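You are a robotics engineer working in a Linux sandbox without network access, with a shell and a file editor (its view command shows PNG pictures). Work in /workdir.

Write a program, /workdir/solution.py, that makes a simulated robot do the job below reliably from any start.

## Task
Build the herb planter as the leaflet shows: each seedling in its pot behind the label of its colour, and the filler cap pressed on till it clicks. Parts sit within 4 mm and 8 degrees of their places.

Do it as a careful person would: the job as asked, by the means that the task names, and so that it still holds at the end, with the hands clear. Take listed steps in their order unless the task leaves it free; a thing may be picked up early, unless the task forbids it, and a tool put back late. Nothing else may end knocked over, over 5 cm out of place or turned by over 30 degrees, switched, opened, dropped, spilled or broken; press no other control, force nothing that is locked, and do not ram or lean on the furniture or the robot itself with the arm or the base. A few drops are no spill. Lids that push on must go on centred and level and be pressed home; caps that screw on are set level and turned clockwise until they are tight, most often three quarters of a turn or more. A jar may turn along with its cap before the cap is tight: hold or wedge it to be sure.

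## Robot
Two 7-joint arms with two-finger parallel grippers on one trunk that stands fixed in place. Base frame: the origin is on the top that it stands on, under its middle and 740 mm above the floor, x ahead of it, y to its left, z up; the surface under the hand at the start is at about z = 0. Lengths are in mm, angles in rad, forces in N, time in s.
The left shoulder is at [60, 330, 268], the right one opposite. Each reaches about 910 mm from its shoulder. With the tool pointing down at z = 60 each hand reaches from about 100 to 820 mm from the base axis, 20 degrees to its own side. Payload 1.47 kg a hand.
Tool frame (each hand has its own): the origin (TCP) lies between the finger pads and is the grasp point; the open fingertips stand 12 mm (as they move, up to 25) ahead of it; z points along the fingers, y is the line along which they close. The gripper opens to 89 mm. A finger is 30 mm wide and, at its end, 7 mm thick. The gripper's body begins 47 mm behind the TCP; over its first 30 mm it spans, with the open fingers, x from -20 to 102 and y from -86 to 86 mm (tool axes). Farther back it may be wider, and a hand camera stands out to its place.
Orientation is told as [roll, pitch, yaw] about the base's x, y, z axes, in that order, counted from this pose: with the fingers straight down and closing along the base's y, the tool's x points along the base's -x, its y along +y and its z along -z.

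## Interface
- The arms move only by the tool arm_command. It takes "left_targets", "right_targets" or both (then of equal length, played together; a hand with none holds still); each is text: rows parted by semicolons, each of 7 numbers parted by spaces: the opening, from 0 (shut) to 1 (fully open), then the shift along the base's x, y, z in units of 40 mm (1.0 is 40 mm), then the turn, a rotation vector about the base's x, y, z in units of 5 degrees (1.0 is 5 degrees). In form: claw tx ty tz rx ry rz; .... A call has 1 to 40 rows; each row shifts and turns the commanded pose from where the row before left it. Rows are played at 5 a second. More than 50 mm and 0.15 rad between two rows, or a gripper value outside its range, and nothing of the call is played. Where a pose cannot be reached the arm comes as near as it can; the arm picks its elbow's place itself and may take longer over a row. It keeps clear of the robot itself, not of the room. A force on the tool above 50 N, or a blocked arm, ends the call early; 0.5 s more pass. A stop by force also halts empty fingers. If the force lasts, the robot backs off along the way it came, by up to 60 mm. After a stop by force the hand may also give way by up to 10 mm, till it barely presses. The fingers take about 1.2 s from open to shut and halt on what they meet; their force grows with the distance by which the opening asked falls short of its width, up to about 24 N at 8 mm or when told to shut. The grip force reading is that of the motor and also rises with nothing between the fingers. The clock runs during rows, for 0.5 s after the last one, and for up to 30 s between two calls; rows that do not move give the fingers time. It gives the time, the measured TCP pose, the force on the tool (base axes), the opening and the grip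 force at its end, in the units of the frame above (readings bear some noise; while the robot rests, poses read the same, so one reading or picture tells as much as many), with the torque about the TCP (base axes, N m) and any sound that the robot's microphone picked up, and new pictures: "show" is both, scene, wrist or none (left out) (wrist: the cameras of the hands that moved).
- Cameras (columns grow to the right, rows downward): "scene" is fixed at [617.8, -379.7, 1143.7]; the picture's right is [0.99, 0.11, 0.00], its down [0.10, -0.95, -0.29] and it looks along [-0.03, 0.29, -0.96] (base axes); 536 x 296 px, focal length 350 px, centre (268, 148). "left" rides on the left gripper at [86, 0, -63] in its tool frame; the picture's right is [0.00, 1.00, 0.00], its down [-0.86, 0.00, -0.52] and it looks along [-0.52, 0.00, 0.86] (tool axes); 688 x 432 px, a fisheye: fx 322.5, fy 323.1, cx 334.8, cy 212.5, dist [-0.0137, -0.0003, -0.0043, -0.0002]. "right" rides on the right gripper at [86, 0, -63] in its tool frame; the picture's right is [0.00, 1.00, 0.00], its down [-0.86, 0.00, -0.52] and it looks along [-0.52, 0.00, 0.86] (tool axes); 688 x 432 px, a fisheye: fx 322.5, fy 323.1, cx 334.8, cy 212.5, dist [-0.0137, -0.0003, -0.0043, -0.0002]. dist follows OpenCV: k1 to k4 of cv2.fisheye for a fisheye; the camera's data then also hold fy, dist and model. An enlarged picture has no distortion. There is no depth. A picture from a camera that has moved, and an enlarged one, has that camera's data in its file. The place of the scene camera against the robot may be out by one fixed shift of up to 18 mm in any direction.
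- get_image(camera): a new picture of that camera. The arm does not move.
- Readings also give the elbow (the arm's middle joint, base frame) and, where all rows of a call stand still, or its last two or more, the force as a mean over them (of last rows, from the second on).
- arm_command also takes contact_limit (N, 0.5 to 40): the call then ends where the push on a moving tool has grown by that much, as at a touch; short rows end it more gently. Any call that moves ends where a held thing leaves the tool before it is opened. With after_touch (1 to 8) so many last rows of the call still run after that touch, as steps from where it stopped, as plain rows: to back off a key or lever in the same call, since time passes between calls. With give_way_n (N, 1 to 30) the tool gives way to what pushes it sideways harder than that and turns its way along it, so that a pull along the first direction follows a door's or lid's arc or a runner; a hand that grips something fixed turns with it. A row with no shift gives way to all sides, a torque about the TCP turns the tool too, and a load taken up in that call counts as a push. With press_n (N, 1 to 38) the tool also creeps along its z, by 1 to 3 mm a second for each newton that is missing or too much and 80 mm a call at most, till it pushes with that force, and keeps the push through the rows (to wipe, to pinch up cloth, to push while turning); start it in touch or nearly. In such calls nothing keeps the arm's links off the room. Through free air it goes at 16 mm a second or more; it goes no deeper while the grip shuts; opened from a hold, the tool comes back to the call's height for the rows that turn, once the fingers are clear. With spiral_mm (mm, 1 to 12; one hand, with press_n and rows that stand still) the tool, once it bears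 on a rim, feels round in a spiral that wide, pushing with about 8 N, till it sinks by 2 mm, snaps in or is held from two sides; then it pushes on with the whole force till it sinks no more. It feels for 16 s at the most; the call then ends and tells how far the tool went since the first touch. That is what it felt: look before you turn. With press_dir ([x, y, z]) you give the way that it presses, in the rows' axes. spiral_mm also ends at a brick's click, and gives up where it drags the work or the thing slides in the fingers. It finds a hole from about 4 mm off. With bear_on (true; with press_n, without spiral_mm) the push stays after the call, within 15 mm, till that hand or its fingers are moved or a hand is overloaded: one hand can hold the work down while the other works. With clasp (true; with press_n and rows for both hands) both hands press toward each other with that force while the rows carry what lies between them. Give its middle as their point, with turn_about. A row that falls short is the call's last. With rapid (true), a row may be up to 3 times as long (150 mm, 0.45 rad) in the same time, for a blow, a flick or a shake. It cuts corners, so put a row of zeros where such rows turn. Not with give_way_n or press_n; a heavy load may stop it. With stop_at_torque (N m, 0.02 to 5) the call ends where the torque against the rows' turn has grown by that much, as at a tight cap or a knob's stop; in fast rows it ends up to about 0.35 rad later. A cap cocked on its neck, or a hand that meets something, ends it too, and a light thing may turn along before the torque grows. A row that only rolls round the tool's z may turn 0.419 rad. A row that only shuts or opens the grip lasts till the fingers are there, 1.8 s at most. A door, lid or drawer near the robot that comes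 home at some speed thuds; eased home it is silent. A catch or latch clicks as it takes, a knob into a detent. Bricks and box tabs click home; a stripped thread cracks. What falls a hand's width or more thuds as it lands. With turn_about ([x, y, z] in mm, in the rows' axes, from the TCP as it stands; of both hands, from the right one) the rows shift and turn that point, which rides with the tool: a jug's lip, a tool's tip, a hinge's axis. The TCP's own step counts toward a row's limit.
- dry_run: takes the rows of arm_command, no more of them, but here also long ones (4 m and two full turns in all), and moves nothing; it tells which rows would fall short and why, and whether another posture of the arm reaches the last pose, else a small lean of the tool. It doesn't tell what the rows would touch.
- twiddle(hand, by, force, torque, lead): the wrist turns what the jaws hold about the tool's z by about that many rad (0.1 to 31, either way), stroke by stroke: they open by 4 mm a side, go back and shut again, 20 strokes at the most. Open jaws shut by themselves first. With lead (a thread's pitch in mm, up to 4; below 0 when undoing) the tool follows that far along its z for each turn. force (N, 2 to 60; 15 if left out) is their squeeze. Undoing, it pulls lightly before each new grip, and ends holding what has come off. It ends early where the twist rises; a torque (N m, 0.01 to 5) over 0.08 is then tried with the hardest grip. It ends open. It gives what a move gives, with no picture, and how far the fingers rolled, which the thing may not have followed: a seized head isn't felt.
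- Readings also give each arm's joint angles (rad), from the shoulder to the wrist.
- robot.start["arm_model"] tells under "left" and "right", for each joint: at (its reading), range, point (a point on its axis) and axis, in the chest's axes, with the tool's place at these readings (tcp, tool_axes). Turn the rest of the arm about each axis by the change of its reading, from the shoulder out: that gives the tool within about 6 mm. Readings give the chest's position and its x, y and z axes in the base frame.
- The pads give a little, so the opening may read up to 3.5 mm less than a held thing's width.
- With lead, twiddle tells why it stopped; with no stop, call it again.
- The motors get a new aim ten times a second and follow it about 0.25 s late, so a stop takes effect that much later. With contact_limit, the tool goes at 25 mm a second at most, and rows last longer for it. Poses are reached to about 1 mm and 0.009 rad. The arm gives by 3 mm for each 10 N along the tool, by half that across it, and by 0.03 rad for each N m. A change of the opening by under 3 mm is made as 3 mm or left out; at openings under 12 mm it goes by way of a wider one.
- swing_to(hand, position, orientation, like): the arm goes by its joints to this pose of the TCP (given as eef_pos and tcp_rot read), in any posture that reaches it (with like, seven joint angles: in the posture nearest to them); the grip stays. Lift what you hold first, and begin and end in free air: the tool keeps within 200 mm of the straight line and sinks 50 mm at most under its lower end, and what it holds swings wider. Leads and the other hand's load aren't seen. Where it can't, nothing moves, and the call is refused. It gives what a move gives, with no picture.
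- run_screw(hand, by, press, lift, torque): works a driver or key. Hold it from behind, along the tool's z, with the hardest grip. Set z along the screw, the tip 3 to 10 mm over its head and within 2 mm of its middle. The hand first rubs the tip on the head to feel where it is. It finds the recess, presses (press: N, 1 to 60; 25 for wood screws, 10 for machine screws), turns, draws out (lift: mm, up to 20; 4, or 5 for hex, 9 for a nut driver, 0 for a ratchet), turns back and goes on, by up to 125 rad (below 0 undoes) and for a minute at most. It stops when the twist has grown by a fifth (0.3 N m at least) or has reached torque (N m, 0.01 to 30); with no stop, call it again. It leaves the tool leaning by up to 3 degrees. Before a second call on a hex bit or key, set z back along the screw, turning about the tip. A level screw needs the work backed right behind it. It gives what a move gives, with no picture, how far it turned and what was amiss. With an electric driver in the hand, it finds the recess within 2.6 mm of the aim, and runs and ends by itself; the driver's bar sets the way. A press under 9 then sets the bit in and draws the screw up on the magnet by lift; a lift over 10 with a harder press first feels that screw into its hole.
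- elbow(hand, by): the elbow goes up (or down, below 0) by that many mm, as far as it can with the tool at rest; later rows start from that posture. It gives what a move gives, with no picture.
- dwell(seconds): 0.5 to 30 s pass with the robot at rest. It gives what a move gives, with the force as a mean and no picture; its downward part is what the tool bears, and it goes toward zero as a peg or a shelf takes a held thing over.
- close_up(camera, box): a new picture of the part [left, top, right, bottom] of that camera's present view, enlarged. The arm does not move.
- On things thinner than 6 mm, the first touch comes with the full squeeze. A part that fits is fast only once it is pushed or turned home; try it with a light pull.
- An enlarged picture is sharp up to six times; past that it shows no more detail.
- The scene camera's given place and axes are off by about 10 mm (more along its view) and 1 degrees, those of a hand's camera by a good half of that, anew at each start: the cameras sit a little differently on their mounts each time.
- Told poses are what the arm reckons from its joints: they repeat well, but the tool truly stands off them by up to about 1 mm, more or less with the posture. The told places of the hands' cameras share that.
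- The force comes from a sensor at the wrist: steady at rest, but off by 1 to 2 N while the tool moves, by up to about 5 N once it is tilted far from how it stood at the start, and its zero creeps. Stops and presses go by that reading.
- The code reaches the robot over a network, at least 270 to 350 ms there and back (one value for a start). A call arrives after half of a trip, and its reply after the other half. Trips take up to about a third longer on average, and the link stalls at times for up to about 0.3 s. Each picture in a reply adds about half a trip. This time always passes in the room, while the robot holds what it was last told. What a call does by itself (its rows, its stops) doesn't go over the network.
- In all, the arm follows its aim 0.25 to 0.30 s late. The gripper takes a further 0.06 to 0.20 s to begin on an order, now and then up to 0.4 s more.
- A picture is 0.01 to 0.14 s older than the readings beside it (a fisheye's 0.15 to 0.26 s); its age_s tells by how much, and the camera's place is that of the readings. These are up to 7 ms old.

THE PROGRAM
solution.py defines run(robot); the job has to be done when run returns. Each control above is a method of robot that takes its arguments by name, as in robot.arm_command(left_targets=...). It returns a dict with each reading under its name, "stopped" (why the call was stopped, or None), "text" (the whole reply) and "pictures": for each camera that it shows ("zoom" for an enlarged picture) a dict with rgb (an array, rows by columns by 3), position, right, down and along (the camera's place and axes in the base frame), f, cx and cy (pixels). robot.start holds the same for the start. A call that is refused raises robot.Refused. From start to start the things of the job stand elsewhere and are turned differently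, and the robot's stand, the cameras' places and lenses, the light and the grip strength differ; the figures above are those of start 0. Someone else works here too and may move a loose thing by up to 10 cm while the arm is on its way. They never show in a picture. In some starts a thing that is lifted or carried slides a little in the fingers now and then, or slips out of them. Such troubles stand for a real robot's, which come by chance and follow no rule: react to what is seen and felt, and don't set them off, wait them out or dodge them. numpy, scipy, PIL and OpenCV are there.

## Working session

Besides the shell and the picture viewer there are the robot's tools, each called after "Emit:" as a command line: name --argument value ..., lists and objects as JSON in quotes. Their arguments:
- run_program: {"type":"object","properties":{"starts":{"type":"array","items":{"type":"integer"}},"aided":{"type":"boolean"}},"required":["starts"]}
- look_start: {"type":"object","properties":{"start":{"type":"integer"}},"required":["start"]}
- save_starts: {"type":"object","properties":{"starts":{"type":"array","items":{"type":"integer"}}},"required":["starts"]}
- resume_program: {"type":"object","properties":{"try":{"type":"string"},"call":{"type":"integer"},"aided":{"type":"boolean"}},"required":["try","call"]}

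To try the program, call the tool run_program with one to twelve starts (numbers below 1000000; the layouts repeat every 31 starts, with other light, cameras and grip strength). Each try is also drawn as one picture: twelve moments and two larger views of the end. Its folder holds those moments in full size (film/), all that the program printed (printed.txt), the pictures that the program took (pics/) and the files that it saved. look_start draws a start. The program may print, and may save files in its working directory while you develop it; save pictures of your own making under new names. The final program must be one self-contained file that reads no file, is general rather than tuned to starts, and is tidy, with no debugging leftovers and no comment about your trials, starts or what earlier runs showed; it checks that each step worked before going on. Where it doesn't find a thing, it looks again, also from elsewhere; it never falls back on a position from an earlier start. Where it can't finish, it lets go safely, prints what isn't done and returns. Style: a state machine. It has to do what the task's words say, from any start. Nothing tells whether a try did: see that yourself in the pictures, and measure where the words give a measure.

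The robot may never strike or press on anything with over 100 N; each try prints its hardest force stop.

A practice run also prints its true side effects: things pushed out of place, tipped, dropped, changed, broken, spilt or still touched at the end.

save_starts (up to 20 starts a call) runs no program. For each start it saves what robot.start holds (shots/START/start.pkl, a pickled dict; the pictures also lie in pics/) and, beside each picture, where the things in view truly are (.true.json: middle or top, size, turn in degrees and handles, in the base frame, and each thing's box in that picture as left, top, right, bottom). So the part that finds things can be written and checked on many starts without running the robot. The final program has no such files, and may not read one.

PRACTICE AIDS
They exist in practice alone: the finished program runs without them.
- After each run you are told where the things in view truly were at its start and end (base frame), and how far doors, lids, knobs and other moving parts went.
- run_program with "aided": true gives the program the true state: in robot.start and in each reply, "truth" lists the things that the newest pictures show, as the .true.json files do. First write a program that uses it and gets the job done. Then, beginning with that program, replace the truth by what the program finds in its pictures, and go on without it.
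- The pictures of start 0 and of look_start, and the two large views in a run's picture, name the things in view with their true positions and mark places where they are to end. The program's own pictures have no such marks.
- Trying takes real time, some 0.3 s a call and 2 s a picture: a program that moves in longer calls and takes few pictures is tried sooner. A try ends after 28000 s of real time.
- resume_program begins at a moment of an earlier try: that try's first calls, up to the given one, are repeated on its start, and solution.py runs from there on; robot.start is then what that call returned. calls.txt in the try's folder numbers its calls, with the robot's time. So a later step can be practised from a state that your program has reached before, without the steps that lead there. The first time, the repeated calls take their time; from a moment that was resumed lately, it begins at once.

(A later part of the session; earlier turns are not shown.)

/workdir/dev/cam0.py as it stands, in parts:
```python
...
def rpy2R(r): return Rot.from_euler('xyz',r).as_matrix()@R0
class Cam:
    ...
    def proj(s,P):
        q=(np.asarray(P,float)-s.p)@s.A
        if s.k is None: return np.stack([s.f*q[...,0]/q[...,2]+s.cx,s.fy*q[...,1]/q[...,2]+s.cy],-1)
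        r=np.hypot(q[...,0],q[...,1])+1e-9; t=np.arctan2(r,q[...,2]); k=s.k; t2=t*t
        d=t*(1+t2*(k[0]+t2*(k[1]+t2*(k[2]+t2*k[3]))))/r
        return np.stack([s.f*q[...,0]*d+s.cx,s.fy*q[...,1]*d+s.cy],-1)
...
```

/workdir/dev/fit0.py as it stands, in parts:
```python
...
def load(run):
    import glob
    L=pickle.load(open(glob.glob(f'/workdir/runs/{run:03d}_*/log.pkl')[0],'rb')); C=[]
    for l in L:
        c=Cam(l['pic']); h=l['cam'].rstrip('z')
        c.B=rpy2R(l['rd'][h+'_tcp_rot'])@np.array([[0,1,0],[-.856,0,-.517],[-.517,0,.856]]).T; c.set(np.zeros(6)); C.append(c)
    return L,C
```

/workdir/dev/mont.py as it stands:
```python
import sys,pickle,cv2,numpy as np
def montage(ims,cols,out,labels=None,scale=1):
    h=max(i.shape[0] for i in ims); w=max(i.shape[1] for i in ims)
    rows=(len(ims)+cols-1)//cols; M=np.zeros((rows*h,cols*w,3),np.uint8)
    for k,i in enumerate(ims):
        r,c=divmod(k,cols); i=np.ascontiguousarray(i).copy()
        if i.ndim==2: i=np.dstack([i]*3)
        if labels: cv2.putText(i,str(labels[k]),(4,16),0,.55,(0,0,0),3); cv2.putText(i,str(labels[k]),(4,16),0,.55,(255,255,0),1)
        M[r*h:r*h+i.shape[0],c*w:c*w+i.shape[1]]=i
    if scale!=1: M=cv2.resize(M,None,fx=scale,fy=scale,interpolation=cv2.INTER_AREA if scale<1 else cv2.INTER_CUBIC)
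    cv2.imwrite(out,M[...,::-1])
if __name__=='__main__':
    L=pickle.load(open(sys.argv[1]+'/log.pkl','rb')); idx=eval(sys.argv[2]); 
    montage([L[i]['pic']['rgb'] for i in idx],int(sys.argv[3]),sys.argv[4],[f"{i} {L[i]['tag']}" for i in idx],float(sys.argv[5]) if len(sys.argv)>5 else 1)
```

```bash
cd /workdir; cut -c1-200 runs/006*/printed.txt | head -62
```

```text
at 17.6 [430.2, -145.8, 56.2] F [0.1, 0.1, 0.0] M [-0.03, 0.02, 0.01] w 36.1 g 0.1  {}
shut 19.3 [430.3, -146.6, 56.2] F [0.2, -2.5, 0.3] M [-0.11, 0.05, 0.05] w 10.9 g 28.3  {}
lifted 22.5 [429.8, -146.3, 85.7] F [-0.2, -0.2, -12.2] M [-0.58, -0.02, 0.0] w 11.2 g 27.4  {}
   truth glazed trough [429.0, -96.0, 63.0] 0.0 1
over 28.0 [429.4, -321.7, 86.0] F [0.0, 0.0, -12.0] M [-0.63, 0.02, 0.0] w 11.2 g 27.8  {}
   truth glazed trough [430.0, -271.0, 63.0] 0.0 1
set 32.7 [429.7, -321.9, 46.8] F [-0.6, -0.2, -9.8] M [-0.39, 0.16, -0.01] w 11.2 g 27.6 stopped in row 15 (right hand): the force on the t {}
   truth glazed trough [430.0, -271.0, 25.0] 0.0 0
at 46.7 [440.1, 55.1, 41.4] F [-0.1, 0.0, 0.0] M [0.0, -0.01, 0.0] w 61.9 g 0.1  {}
shut 48.6 [440.1, 55.0, 41.4] F [0.0, -0.2, -0.2] M [0.04, -0.07, -0.02] w 27.7 g 28.0  {}
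lifted 51.8 [439.9, 55.2, 70.4] F [-0.2, -0.1, -1.8] M [0.03, -0.03, -0.01] w 27.7 g 28.1  {}
   truth planter deck [430.0, 41.0, 61.0] 0.0 0
hover 60.3 [440.2, -256.6, 107.9] F [-0.3, 0.1, -1.7] M [0.01, -0.04, 0.0] w 27.7 g 27.6  {}
down, want z 60.4 66.8 [440.6, -256.4, 61.3] F [0.0, 0.2, 1.4] M [-0.09, 0.43, -0.01] w 27.7 g 27.6 stopped in row 18 (right hand): the force on the t {}
   truth planter deck [431.0, -271.0, 52.0] 0.0 0
obs 80.0 [430.3, 69.1, 200.2] [0.0, -0.965, -1.571] F [-0.2, 0.0, 0.0] M [-0.01, 0.0, 0.04] w 88.8 g 0.0 q [0.794, -0.117, -0.515, 2.464, 1.229, 0.932, 0.976] None
at 88.7 [225.7, -118.2, 63.3] F [-0.1, 0.0, -0.2] M [-0.01, -0.02, -0.01] w 64.7 g 0.0  {}
shut 91.0 [225.7, -118.2, 63.3] F [0.0, -0.3, 0.3] M [0.01, -0.01, -0.01] w 48.7 g 27.1  {}
lifted 94.1 [224.4, -119.7, 92.5] F [-0.2, -0.2, -0.9] M [0.02, -0.02, 0.0] w 48.7 g 27.4  {}
hover 105.5 [334.9, -256.8, 122.2] F [-0.1, -0.2, -0.7] M [0.01, -0.01, 0.0] w 48.7 g 27.1  {}
down, want z 73.9 111.8 [335.5, -257.1, 75.2] F [-0.4, -0.5, 0.7] M [0.01, 0.0, 0.0] w 48.7 g 26.8 stopped in row 18 (right hand): the force on the t {}
   truth clay herb pot [335.0, -257.0, 42.0] 0.0 0
at 124.4 [620.1, -118.2, 70.6] F [-0.2, -0.2, -0.3] M [0.02, -0.02, 0.0] w 50.1 g 0.1  {}
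shut 126.9 [620.3, -118.1, 71.2] F [-0.7, -0.5, 2.3] M [0.01, -0.03, 0.0] w 12.9 g 27.7  {}
lifted 130.8 [620.2, -119.1, 100.7] F [-0.3, -0.4, -0.6] M [0.04, -0.04, -0.02] w 12.0 g 28.5  {}
hover 142.1 [335.0, -257.2, 133.1] F [-0.4, -0.1, -0.5] M [0.01, -0.04, -0.01] w 12.0 g 28.1  {}
down, want z 84.8 148.6 [336.0, -256.7, 87.5] F [-0.4, -0.2, 0.5] M [0.01, -0.02, -0.01] w 11.5 g 27.6 stopped in row 18 (right hand): the force on the t {}
   truth red perilla seedling [336.0, -257.0, 60.0] 1.0 0
at 161.1 [125.3, -207.6, 91.5] F [-0.4, -0.3, -0.1] M [0.02, -0.05, -0.01] w 33.6 g 0.2  {}
shut 162.8 [126.1, -206.6, 93.7] F [0.1, -0.3, 5.1] M [0.04, -0.04, 0.03] w 13.7 g 27.9  {}
lifted 166.0 [124.1, -208.7, 119.3] F [-0.4, 0.0, -0.4] M [-0.01, -0.07, 0.0] w 13.7 g 27.5  {}
hover 179.0 [346.7, -256.3, 188.0] F [-0.4, -0.2, -0.4] M [0.02, -0.06, -0.03] w 13.7 g 27.6  {}
down, want z 139.4 184.3 [345.8, -257.2, 155.3] F [-0.6, -0.2, 0.6] M [0.01, -0.01, -0.04] w 13.7 g 28.4 stopped in row 13 (right hand): the force on the t {}
   truth herb cloche [335.0, -257.0, 88.0] -102.0 0
at 199.5 [692.4, -118.5, 64.7] F [-0.3, -0.2, 0.0] M [0.0, -0.04, 0.0] w 53.5 g 0.0  {}
shut 201.7 [692.4, -118.5, 64.8] F [-0.4, -0.3, 0.1] M [0.02, -0.05, 0.01] w 38.1 g 26.6  {}
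lifted 204.9 [691.8, -118.9, 94.2] F [-0.4, -0.2, -0.2] M [0.01, -0.05, -0.01] w 38.1 g 27.3  {}
hover 217.0 [335.5, -307.6, 149.9] F [-0.5, -0.2, 0.0] M [0.02, -0.06, 0.0] w 38.1 g 27.1  {}
down, want z 101.7 222.3 [335.6, -308.2, 115.9] F [-0.2, -0.2, -0.1] M [0.01, -0.02, -0.01] w 38.1 g 26.8 stopped in row 13 (right hand): the force on the t {}
   truth sweet basil label [336.0, -309.0, 69.0] 0.0 2
at 237.8 [755.1, 22.3, 90.7] F [-0.4, -0.2, -0.2] M [0.01, -0.05, 0.0] w 36.1 g 0.1  {}
shut 239.5 [755.1, 22.3, 90.6] F [-0.5, -0.1, -0.1] M [0.01, -0.05, 0.0] w 15.1 g 28.2  {}
lifted 242.9 [755.8, 21.1, 121.1] F [-0.2, -0.2, -0.2] M [0.02, -0.02, 0.01] w 14.8 g 27.8  {}
hover 254.7 [524.4, -248.9, 149.6] F [-0.2, -0.3, -0.1] M [0.03, -0.01, 0.01] w 14.8 g 28.1  {}
down, want z 100.8 261.1 [524.8, -249.5, 100.4] F [-0.3, -0.2, 0.3] M [-0.01, -0.04, 0.01] w 14.8 g 27.4 stopped in row 17 (right hand): the force on the t {}
   truth water gauge [534.0, -245.0, 58.0] -1.0 0
at 274.0 [759.0, -76.3, 48.0] F [-0.3, -0.4, -0.1] M [0.04, -0.02, 0.01] w 43.7 g 0.0  {}
shut 275.7 [759.0, -76.3, 48.0] F [-0.5, -0.3, 0.1] M [0.03, -0.05, 0.0] w 26.0 g 27.6  {}
lifted 279.0 [759.2, -76.3, 78.2] F [-0.3, -0.3, -0.3] M [0.02, -0.03, 0.0] w 26.0 g 27.9  {}
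hover 292.8 [528.2, -295.7, 138.4] F [-0.2, -0.3, -0.2] M [0.03, -0.01, 0.0] w 26.0 g 28.2  {}
down, want z 90.1 299.2 [527.6, -295.4, 91.2] F [0.1, -0.2, 0.3] M [0.02, -0.06, -0.01] w 26.0 g 27.7 stopped in row 18 (right hand): the force on the t {}
   truth filler cap [533.0, -293.0, 63.0] 0.0 0
push 301.0 [527.8, -295.5, 91.1] F [-0.7, -0.2, 2.2] M [0.03, -0.05, -0.01] w 26.0 g 27.8  {}
      []
push 302.4 [528.6, -295.4, 91.1] F [-1.7, 0.0, 4.7] M [0.03, -0.04, -0.01] w 26.0 g 27.5  {}
      []
push 303.7 [528.5, -295.3, 91.0] F [-1.2, -0.4, 6.4] M [0.03, -0.07, -0.01] w 26.0 g 28.0  {}
      []
push 305.1 [528.6, -295.4, 90.9] F [-3.5, 0.7, 9.6] M [0.07, 0.02, 0.01] w 26.0 g 28.1  {}
      []
push 306.3 [528.6, -295.4, 90.9] F [-4.2, -0.1, 12.1] M [0.04, 0.02, 0.0] w 26.0 g 28.0  {}
      []
```

```bash
cd /workdir/dev; cat > a5.py <<'E'
from fit0 import *
from mont import montage
L,C=load(6)
print([(i,l['tag'],l['cam']) for i,l in enumerate(L)])
z=[l for l in L if l['cam']=='leftz']
montage([l['pic']['rgb'] for l in z],3,'../pics/m1.png',[l['tag'] for l in z],.8)
z=[l for l in L if l['tag'] in('hover','deck','end')]
montage([l['pic']['rgb'] for l in z],3,'../pics/m2.png',[l['tag'] for l in z],.85)
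E
python3 a5.py
```

```text
[(0, 'trough', 'right'), (1, 'deck', 'right'), (2, 'hover', 'right'), (3, 'pot', 'right'), (4, 'pot', 'leftz'), (5, 'hover', 'right'), (6, 'seedling', 'right'), (7, 'seedling', 'leftz'), (8, 'hover', 'right'), (9, 'cloche', 'right'), (10, 'cloche', 'leftz'), (11, 'hover', 'right'), (12, 'label', 'right'), (13, 'label', 'leftz'), (14, 'hover', 'right'), (15, 'gauge', 'right'), (16, 'gauge', 'leftz'), (17, 'hover', 'right'), (18, 'cap', 'right'), (19, 'cap', 'leftz'), (20, 'hover', 'right'), (21, 'end', 'right')]
```

View /workdir/pics/m1.png

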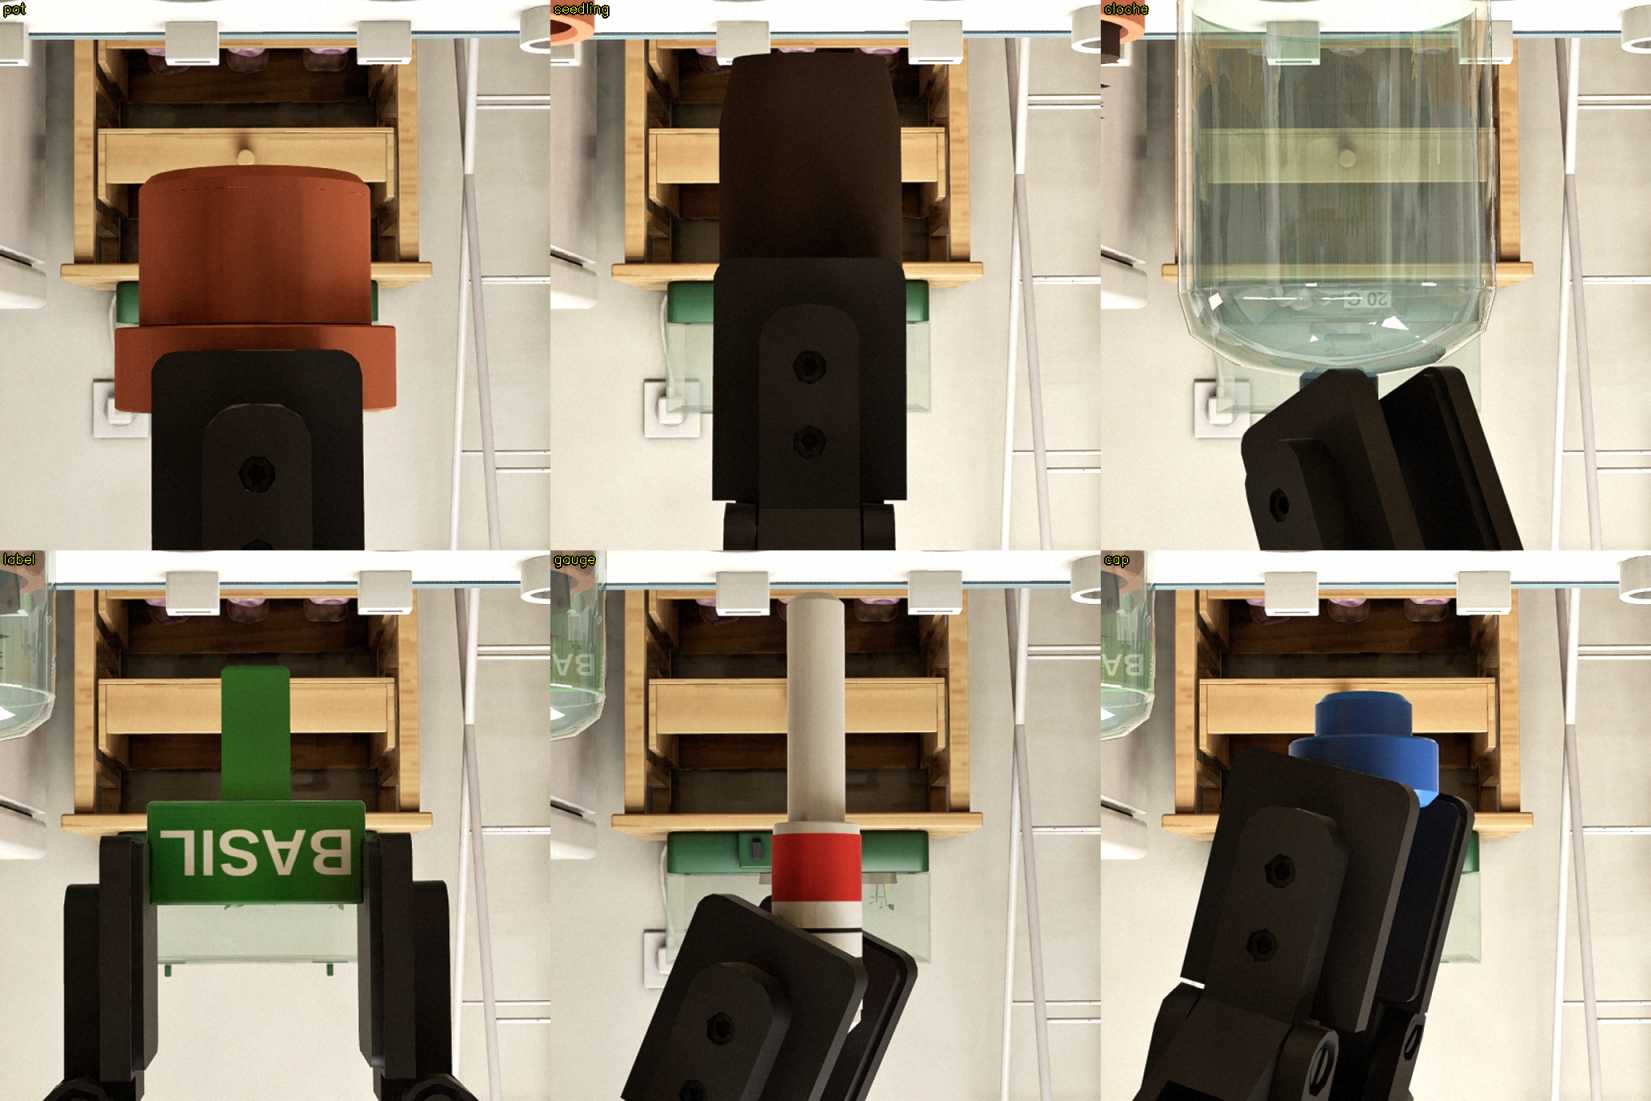

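View /workdir/pics/m2.png

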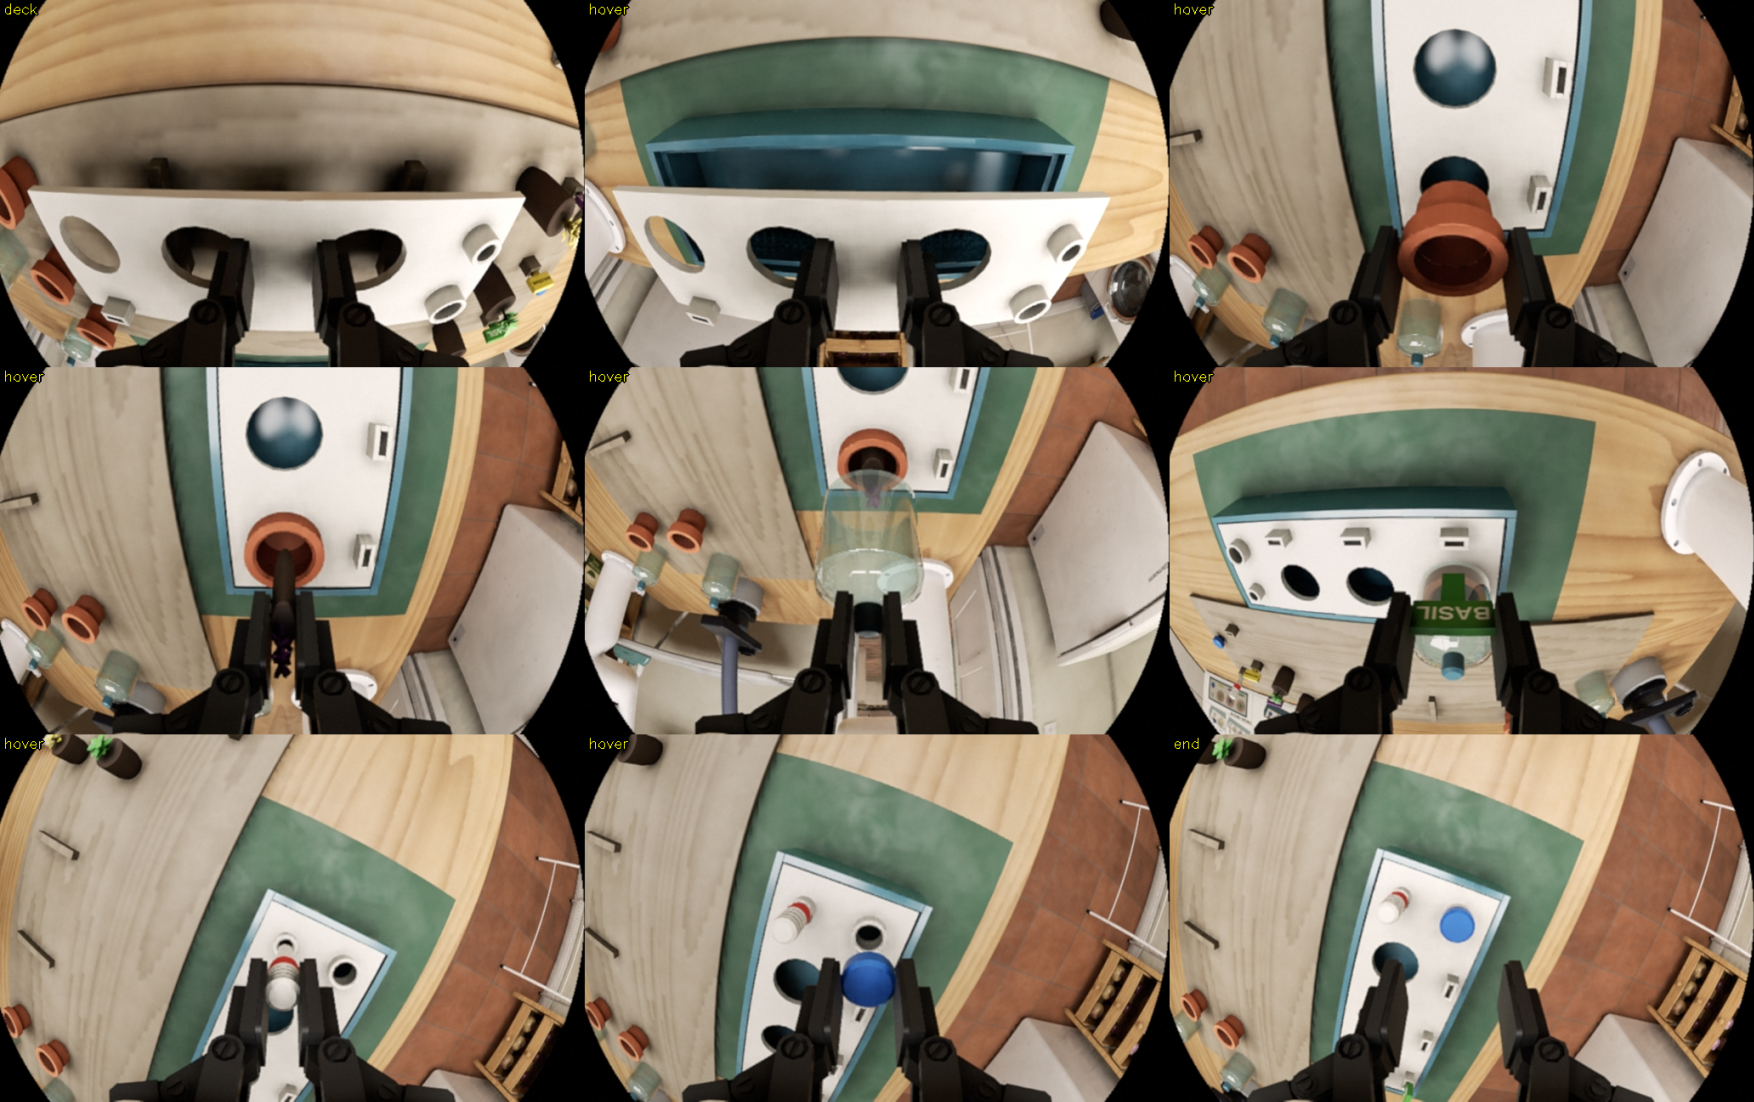

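```bash
cd /workdir/dev; cat > a6.py <<'E'
from cam0 import *
from mont import montage
np.set_printoptions(suppress=True,precision=4,linewidth=160)
M=[];ims=[];ims2=[]
for s in range(20):
    d=pickle.load(open(f'../shots/{s}/start.pkl','rb'))
    for h in('left','right'):
        c=Cam(d['pictures'][h]); m=d['arm_model'][h]; R=rpy2R(d[h+'_tcp_rot']); p=np.array(d[h+'_eef_pos'])
        M.append(np.r_[R.T@(c.p-p),(R.T@c.A)[:,2],(R.T@c.A)[:,0]])
    c=Cam(d['pictures']['scene'])
    U,V=np.meshgrid(np.arange(560,1000,1.4),np.arange(260,-40,-1.4)); P=np.dstack([U,170+V*.35,V*.94]); uv=c.proj(P).astype(np.float32)
    ims.append(cv2.remap(c.rgb,uv[...,0],uv[...,1],cv2.INTER_CUBIC))
M=np.array(M); print(M.mean(0),M.std(0))
montage(ims,5,'../pics/m1.png',range(20))
E
python3 a6.py
```

```text
[ 86.0479   0.0886 -62.2767  -0.5171   0.       0.8559  -0.0001   1.      -0.0001] [0.7609 0.75   0.7611 0.0009 0.0012 0.0005 0.0011 0.     0.0011]
```

View /workdir/pics/m1.png

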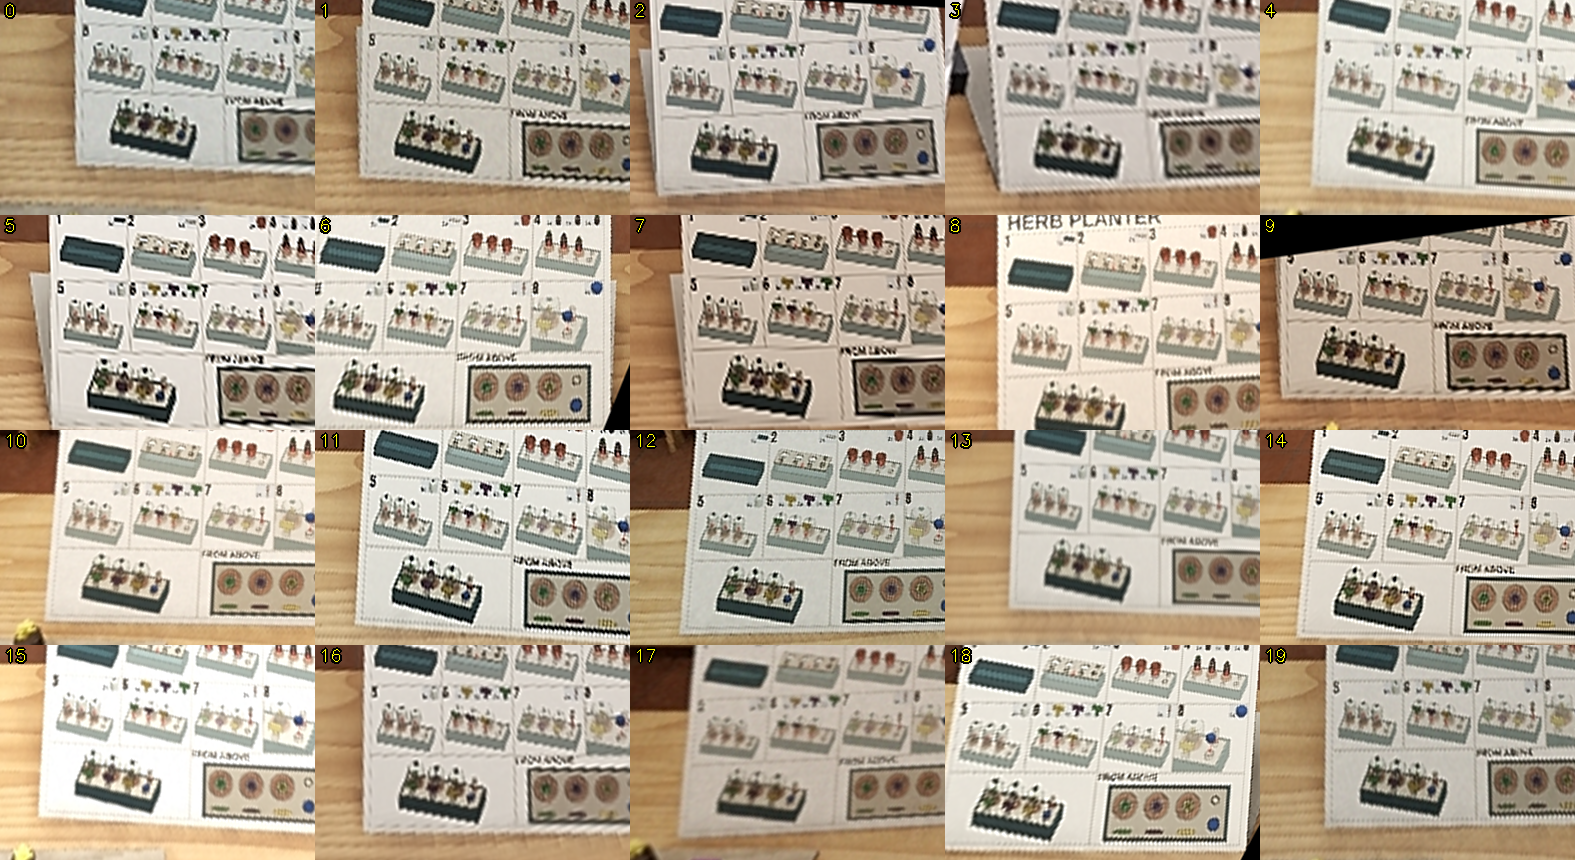

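```bash
cd /workdir; ls; ls dev runs; cat dev/lib0.py; cat dev/kin0.py
```

```text
dev
pics
runs
shots
solution.py
start0
tools_truth.py
dev:
a1.py
a2.py
a3.py
a4.py
a5.py
a6.py
ba.py
cam0.py
deck11.pkl
e1.py
e2.py
e3.py
fit0.py
kin0.py
lib0.py
mont.py

runs:
002_start1
003_start0
004_start11
005_start11
006_start11
import numpy as np, cv2, pickle, time
from scipy.spatial.transform import Rotation as Rot
R0=np.diag([-1.,1.,-1.])
def rpy2R(r): return Rot.from_euler('xyz',r).as_matrix()@R0
def tool(yaw=0,lean=0,roll=0):
    "degrees; lean>0 points the fingers away from the camera side"
    return Rot.from_euler('xyz',[roll,-lean,yaw],degrees=True).as_matrix()@R0
class Bot:
    def __init__(s,robot):
        s.r=robot; s.last=robot.start; s.claw={h:robot.start[h+'_gripper_width']/89 for h in('left','right')}; s.log=[]
        s.claw={h:min(1,v) for h,v in s.claw.items()}
    def pose(s,h): return np.array(s.last[h+'_eef_pos']),rpy2R(s.last[h+'_tcp_rot'])
    def rows(s,h,way,step=40,astep=.13):
        p,R=s.pose(h); out=[]
        for q,Q in way:
            q=p if q is None else np.array(q,float); Q=R if Q is None else Q
            d=q-p; w=Rot.from_matrix(Q@R.T).as_rotvec()
            n=int(max(1,np.ceil(np.linalg.norm(d)/step),np.ceil(np.linalg.norm(w)/astep)))
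            out+=[np.r_[s.claw[h],d/n/40,np.degrees(w)/n/5]]*n; p,R=q,Q
        return out
    def send(s,h,rows,**k):
        for i in range(0,len(rows),40):
            t='; '.join(' '.join('%.5f'%v for v in r) for r in rows[i:i+40])
            s.last=s.r.arm_command(**{h+'_targets':t},**k)
            if s.last['stopped']: print('STOP',s.last['stopped']); break
        return s.last
    def go(s,h,p=None,R=None,still=1,step=40,**k):
        return s.send(h,s.rows(h,[(p,R)],step)+[np.r_[s.claw[h],np.zeros(6)]]*still,**k)
    def grip(s,h,w,n=1):
        s.claw[h]=w/89; return s.send(h,[np.r_[s.claw[h],np.zeros(6)]]*n)
    def snap(s,h,tag=''):
        r=s.r.get_image(camera=h); p=r['pictures'][h]
        s.log.append(dict(tag=tag,cam=h,pic=p,rd={k:v for k,v in s.last.items() if k not in('pictures','text','arm_model')},truth=r.get('truth'))); return p
    def zoom(s,h,box,tag=''):
        r=s.r.close_up(camera=h,box=[int(b) for b in box]); p=r['pictures']['zoom']
        s.log.append(dict(tag=tag,cam=h+'z',pic=p,rd={k:v for k,v in s.last.items() if k not in('pictures','text','arm_model')},truth=r.get('truth'))); return p
    def aim(s,h,target,dist,yaw=0,lean=0):
        R=tool(yaw,lean); cam=np.array(target)-dist*(R@np.array([-.517,0,.856]))
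        return s.go(h,cam-R@np.array([86,0,-63.]),R,still=2)
    def say(s,h,tag=''):
        l=s.last; print(tag,l['clock'],l[h+'_eef_pos'],l[h+'_tcp_rot'],'F',l[h+'_contact_force'],'M',l[h+'_moment'],'w',l[h+'_gripper_width'],'g',l[h+'_grip_force'],'q',l[h+'_joint angles'],l['stopped'])
    def save(s): pickle.dump(s.log,open('log.pkl','wb'))
class Kin:
    def __init__(s,start,h):
        m=start['arm_model'][h]; s.at=np.array(m['at']); s.rng=np.array(m['range']); s.C=np.array(start['chest axes']).T; s.c=np.array(start['chest position'])
        s.pt=np.array(m['point'])@s.C.T+s.c; s.ax=np.array(m['axis'])@s.C.T; s.ax/=np.linalg.norm(s.ax,axis=1)[:,None]
        s.tcp=s.C@np.array(m['tcp'])+s.c; s.R=s.C@np.array(m['tool_axes']).T; s.h=h
    def fk(s,q):
        R=np.eye(3); t=np.zeros(3); P=[];A=[]
        Q=Rot.from_rotvec(s.ax*(q-s.at)[:,None]).as_matrix()
        for i in range(7):
            P.append(R@s.pt[i]+t); A.append(R@s.ax[i]); t=t+R@(s.pt[i]-Q[i]@s.pt[i]); R=R@Q[i]
        return R@s.tcp+t,R@s.R,np.array(P),np.array(A)
    def ik(s,p,R,q0,it=60):
        q=np.array(q0,float)
        for _ in range(it):
            a,B,P,A=s.fk(q); e=np.r_[(p-a)/300,Rot.from_matrix(R@B.T).as_rotvec()]
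            if np.abs(e).max()<1e-4: break
            J=np.r_[np.cross(A,a-P).T/300,A.T]; d=J.T@np.linalg.solve(J@J.T+1e-3*np.eye(6),e)
            q=np.clip(q+d*min(1,.3/np.abs(d).max()),s.rng[:,0]+.03,s.rng[:,1]-.03)
        return q,np.linalg.norm(e[:3])*300,np.linalg.norm(e[3:])
    def solve(s,p,R):
        d=np.array(p[:2])-s.pt[0,:2]; phi=np.arctan2(d[1],d[0]); sg=1 if s.h=='right' else -1
        psi=np.arctan2(-R[1,0],-R[0,0]); j7=(sg*(phi-psi)-np.pi+np.pi)%(2*np.pi)-np.pi
        return s.ik(np.array(p,float),R,[sg*phi,0,0,1.9,0,1.3,j7])
```

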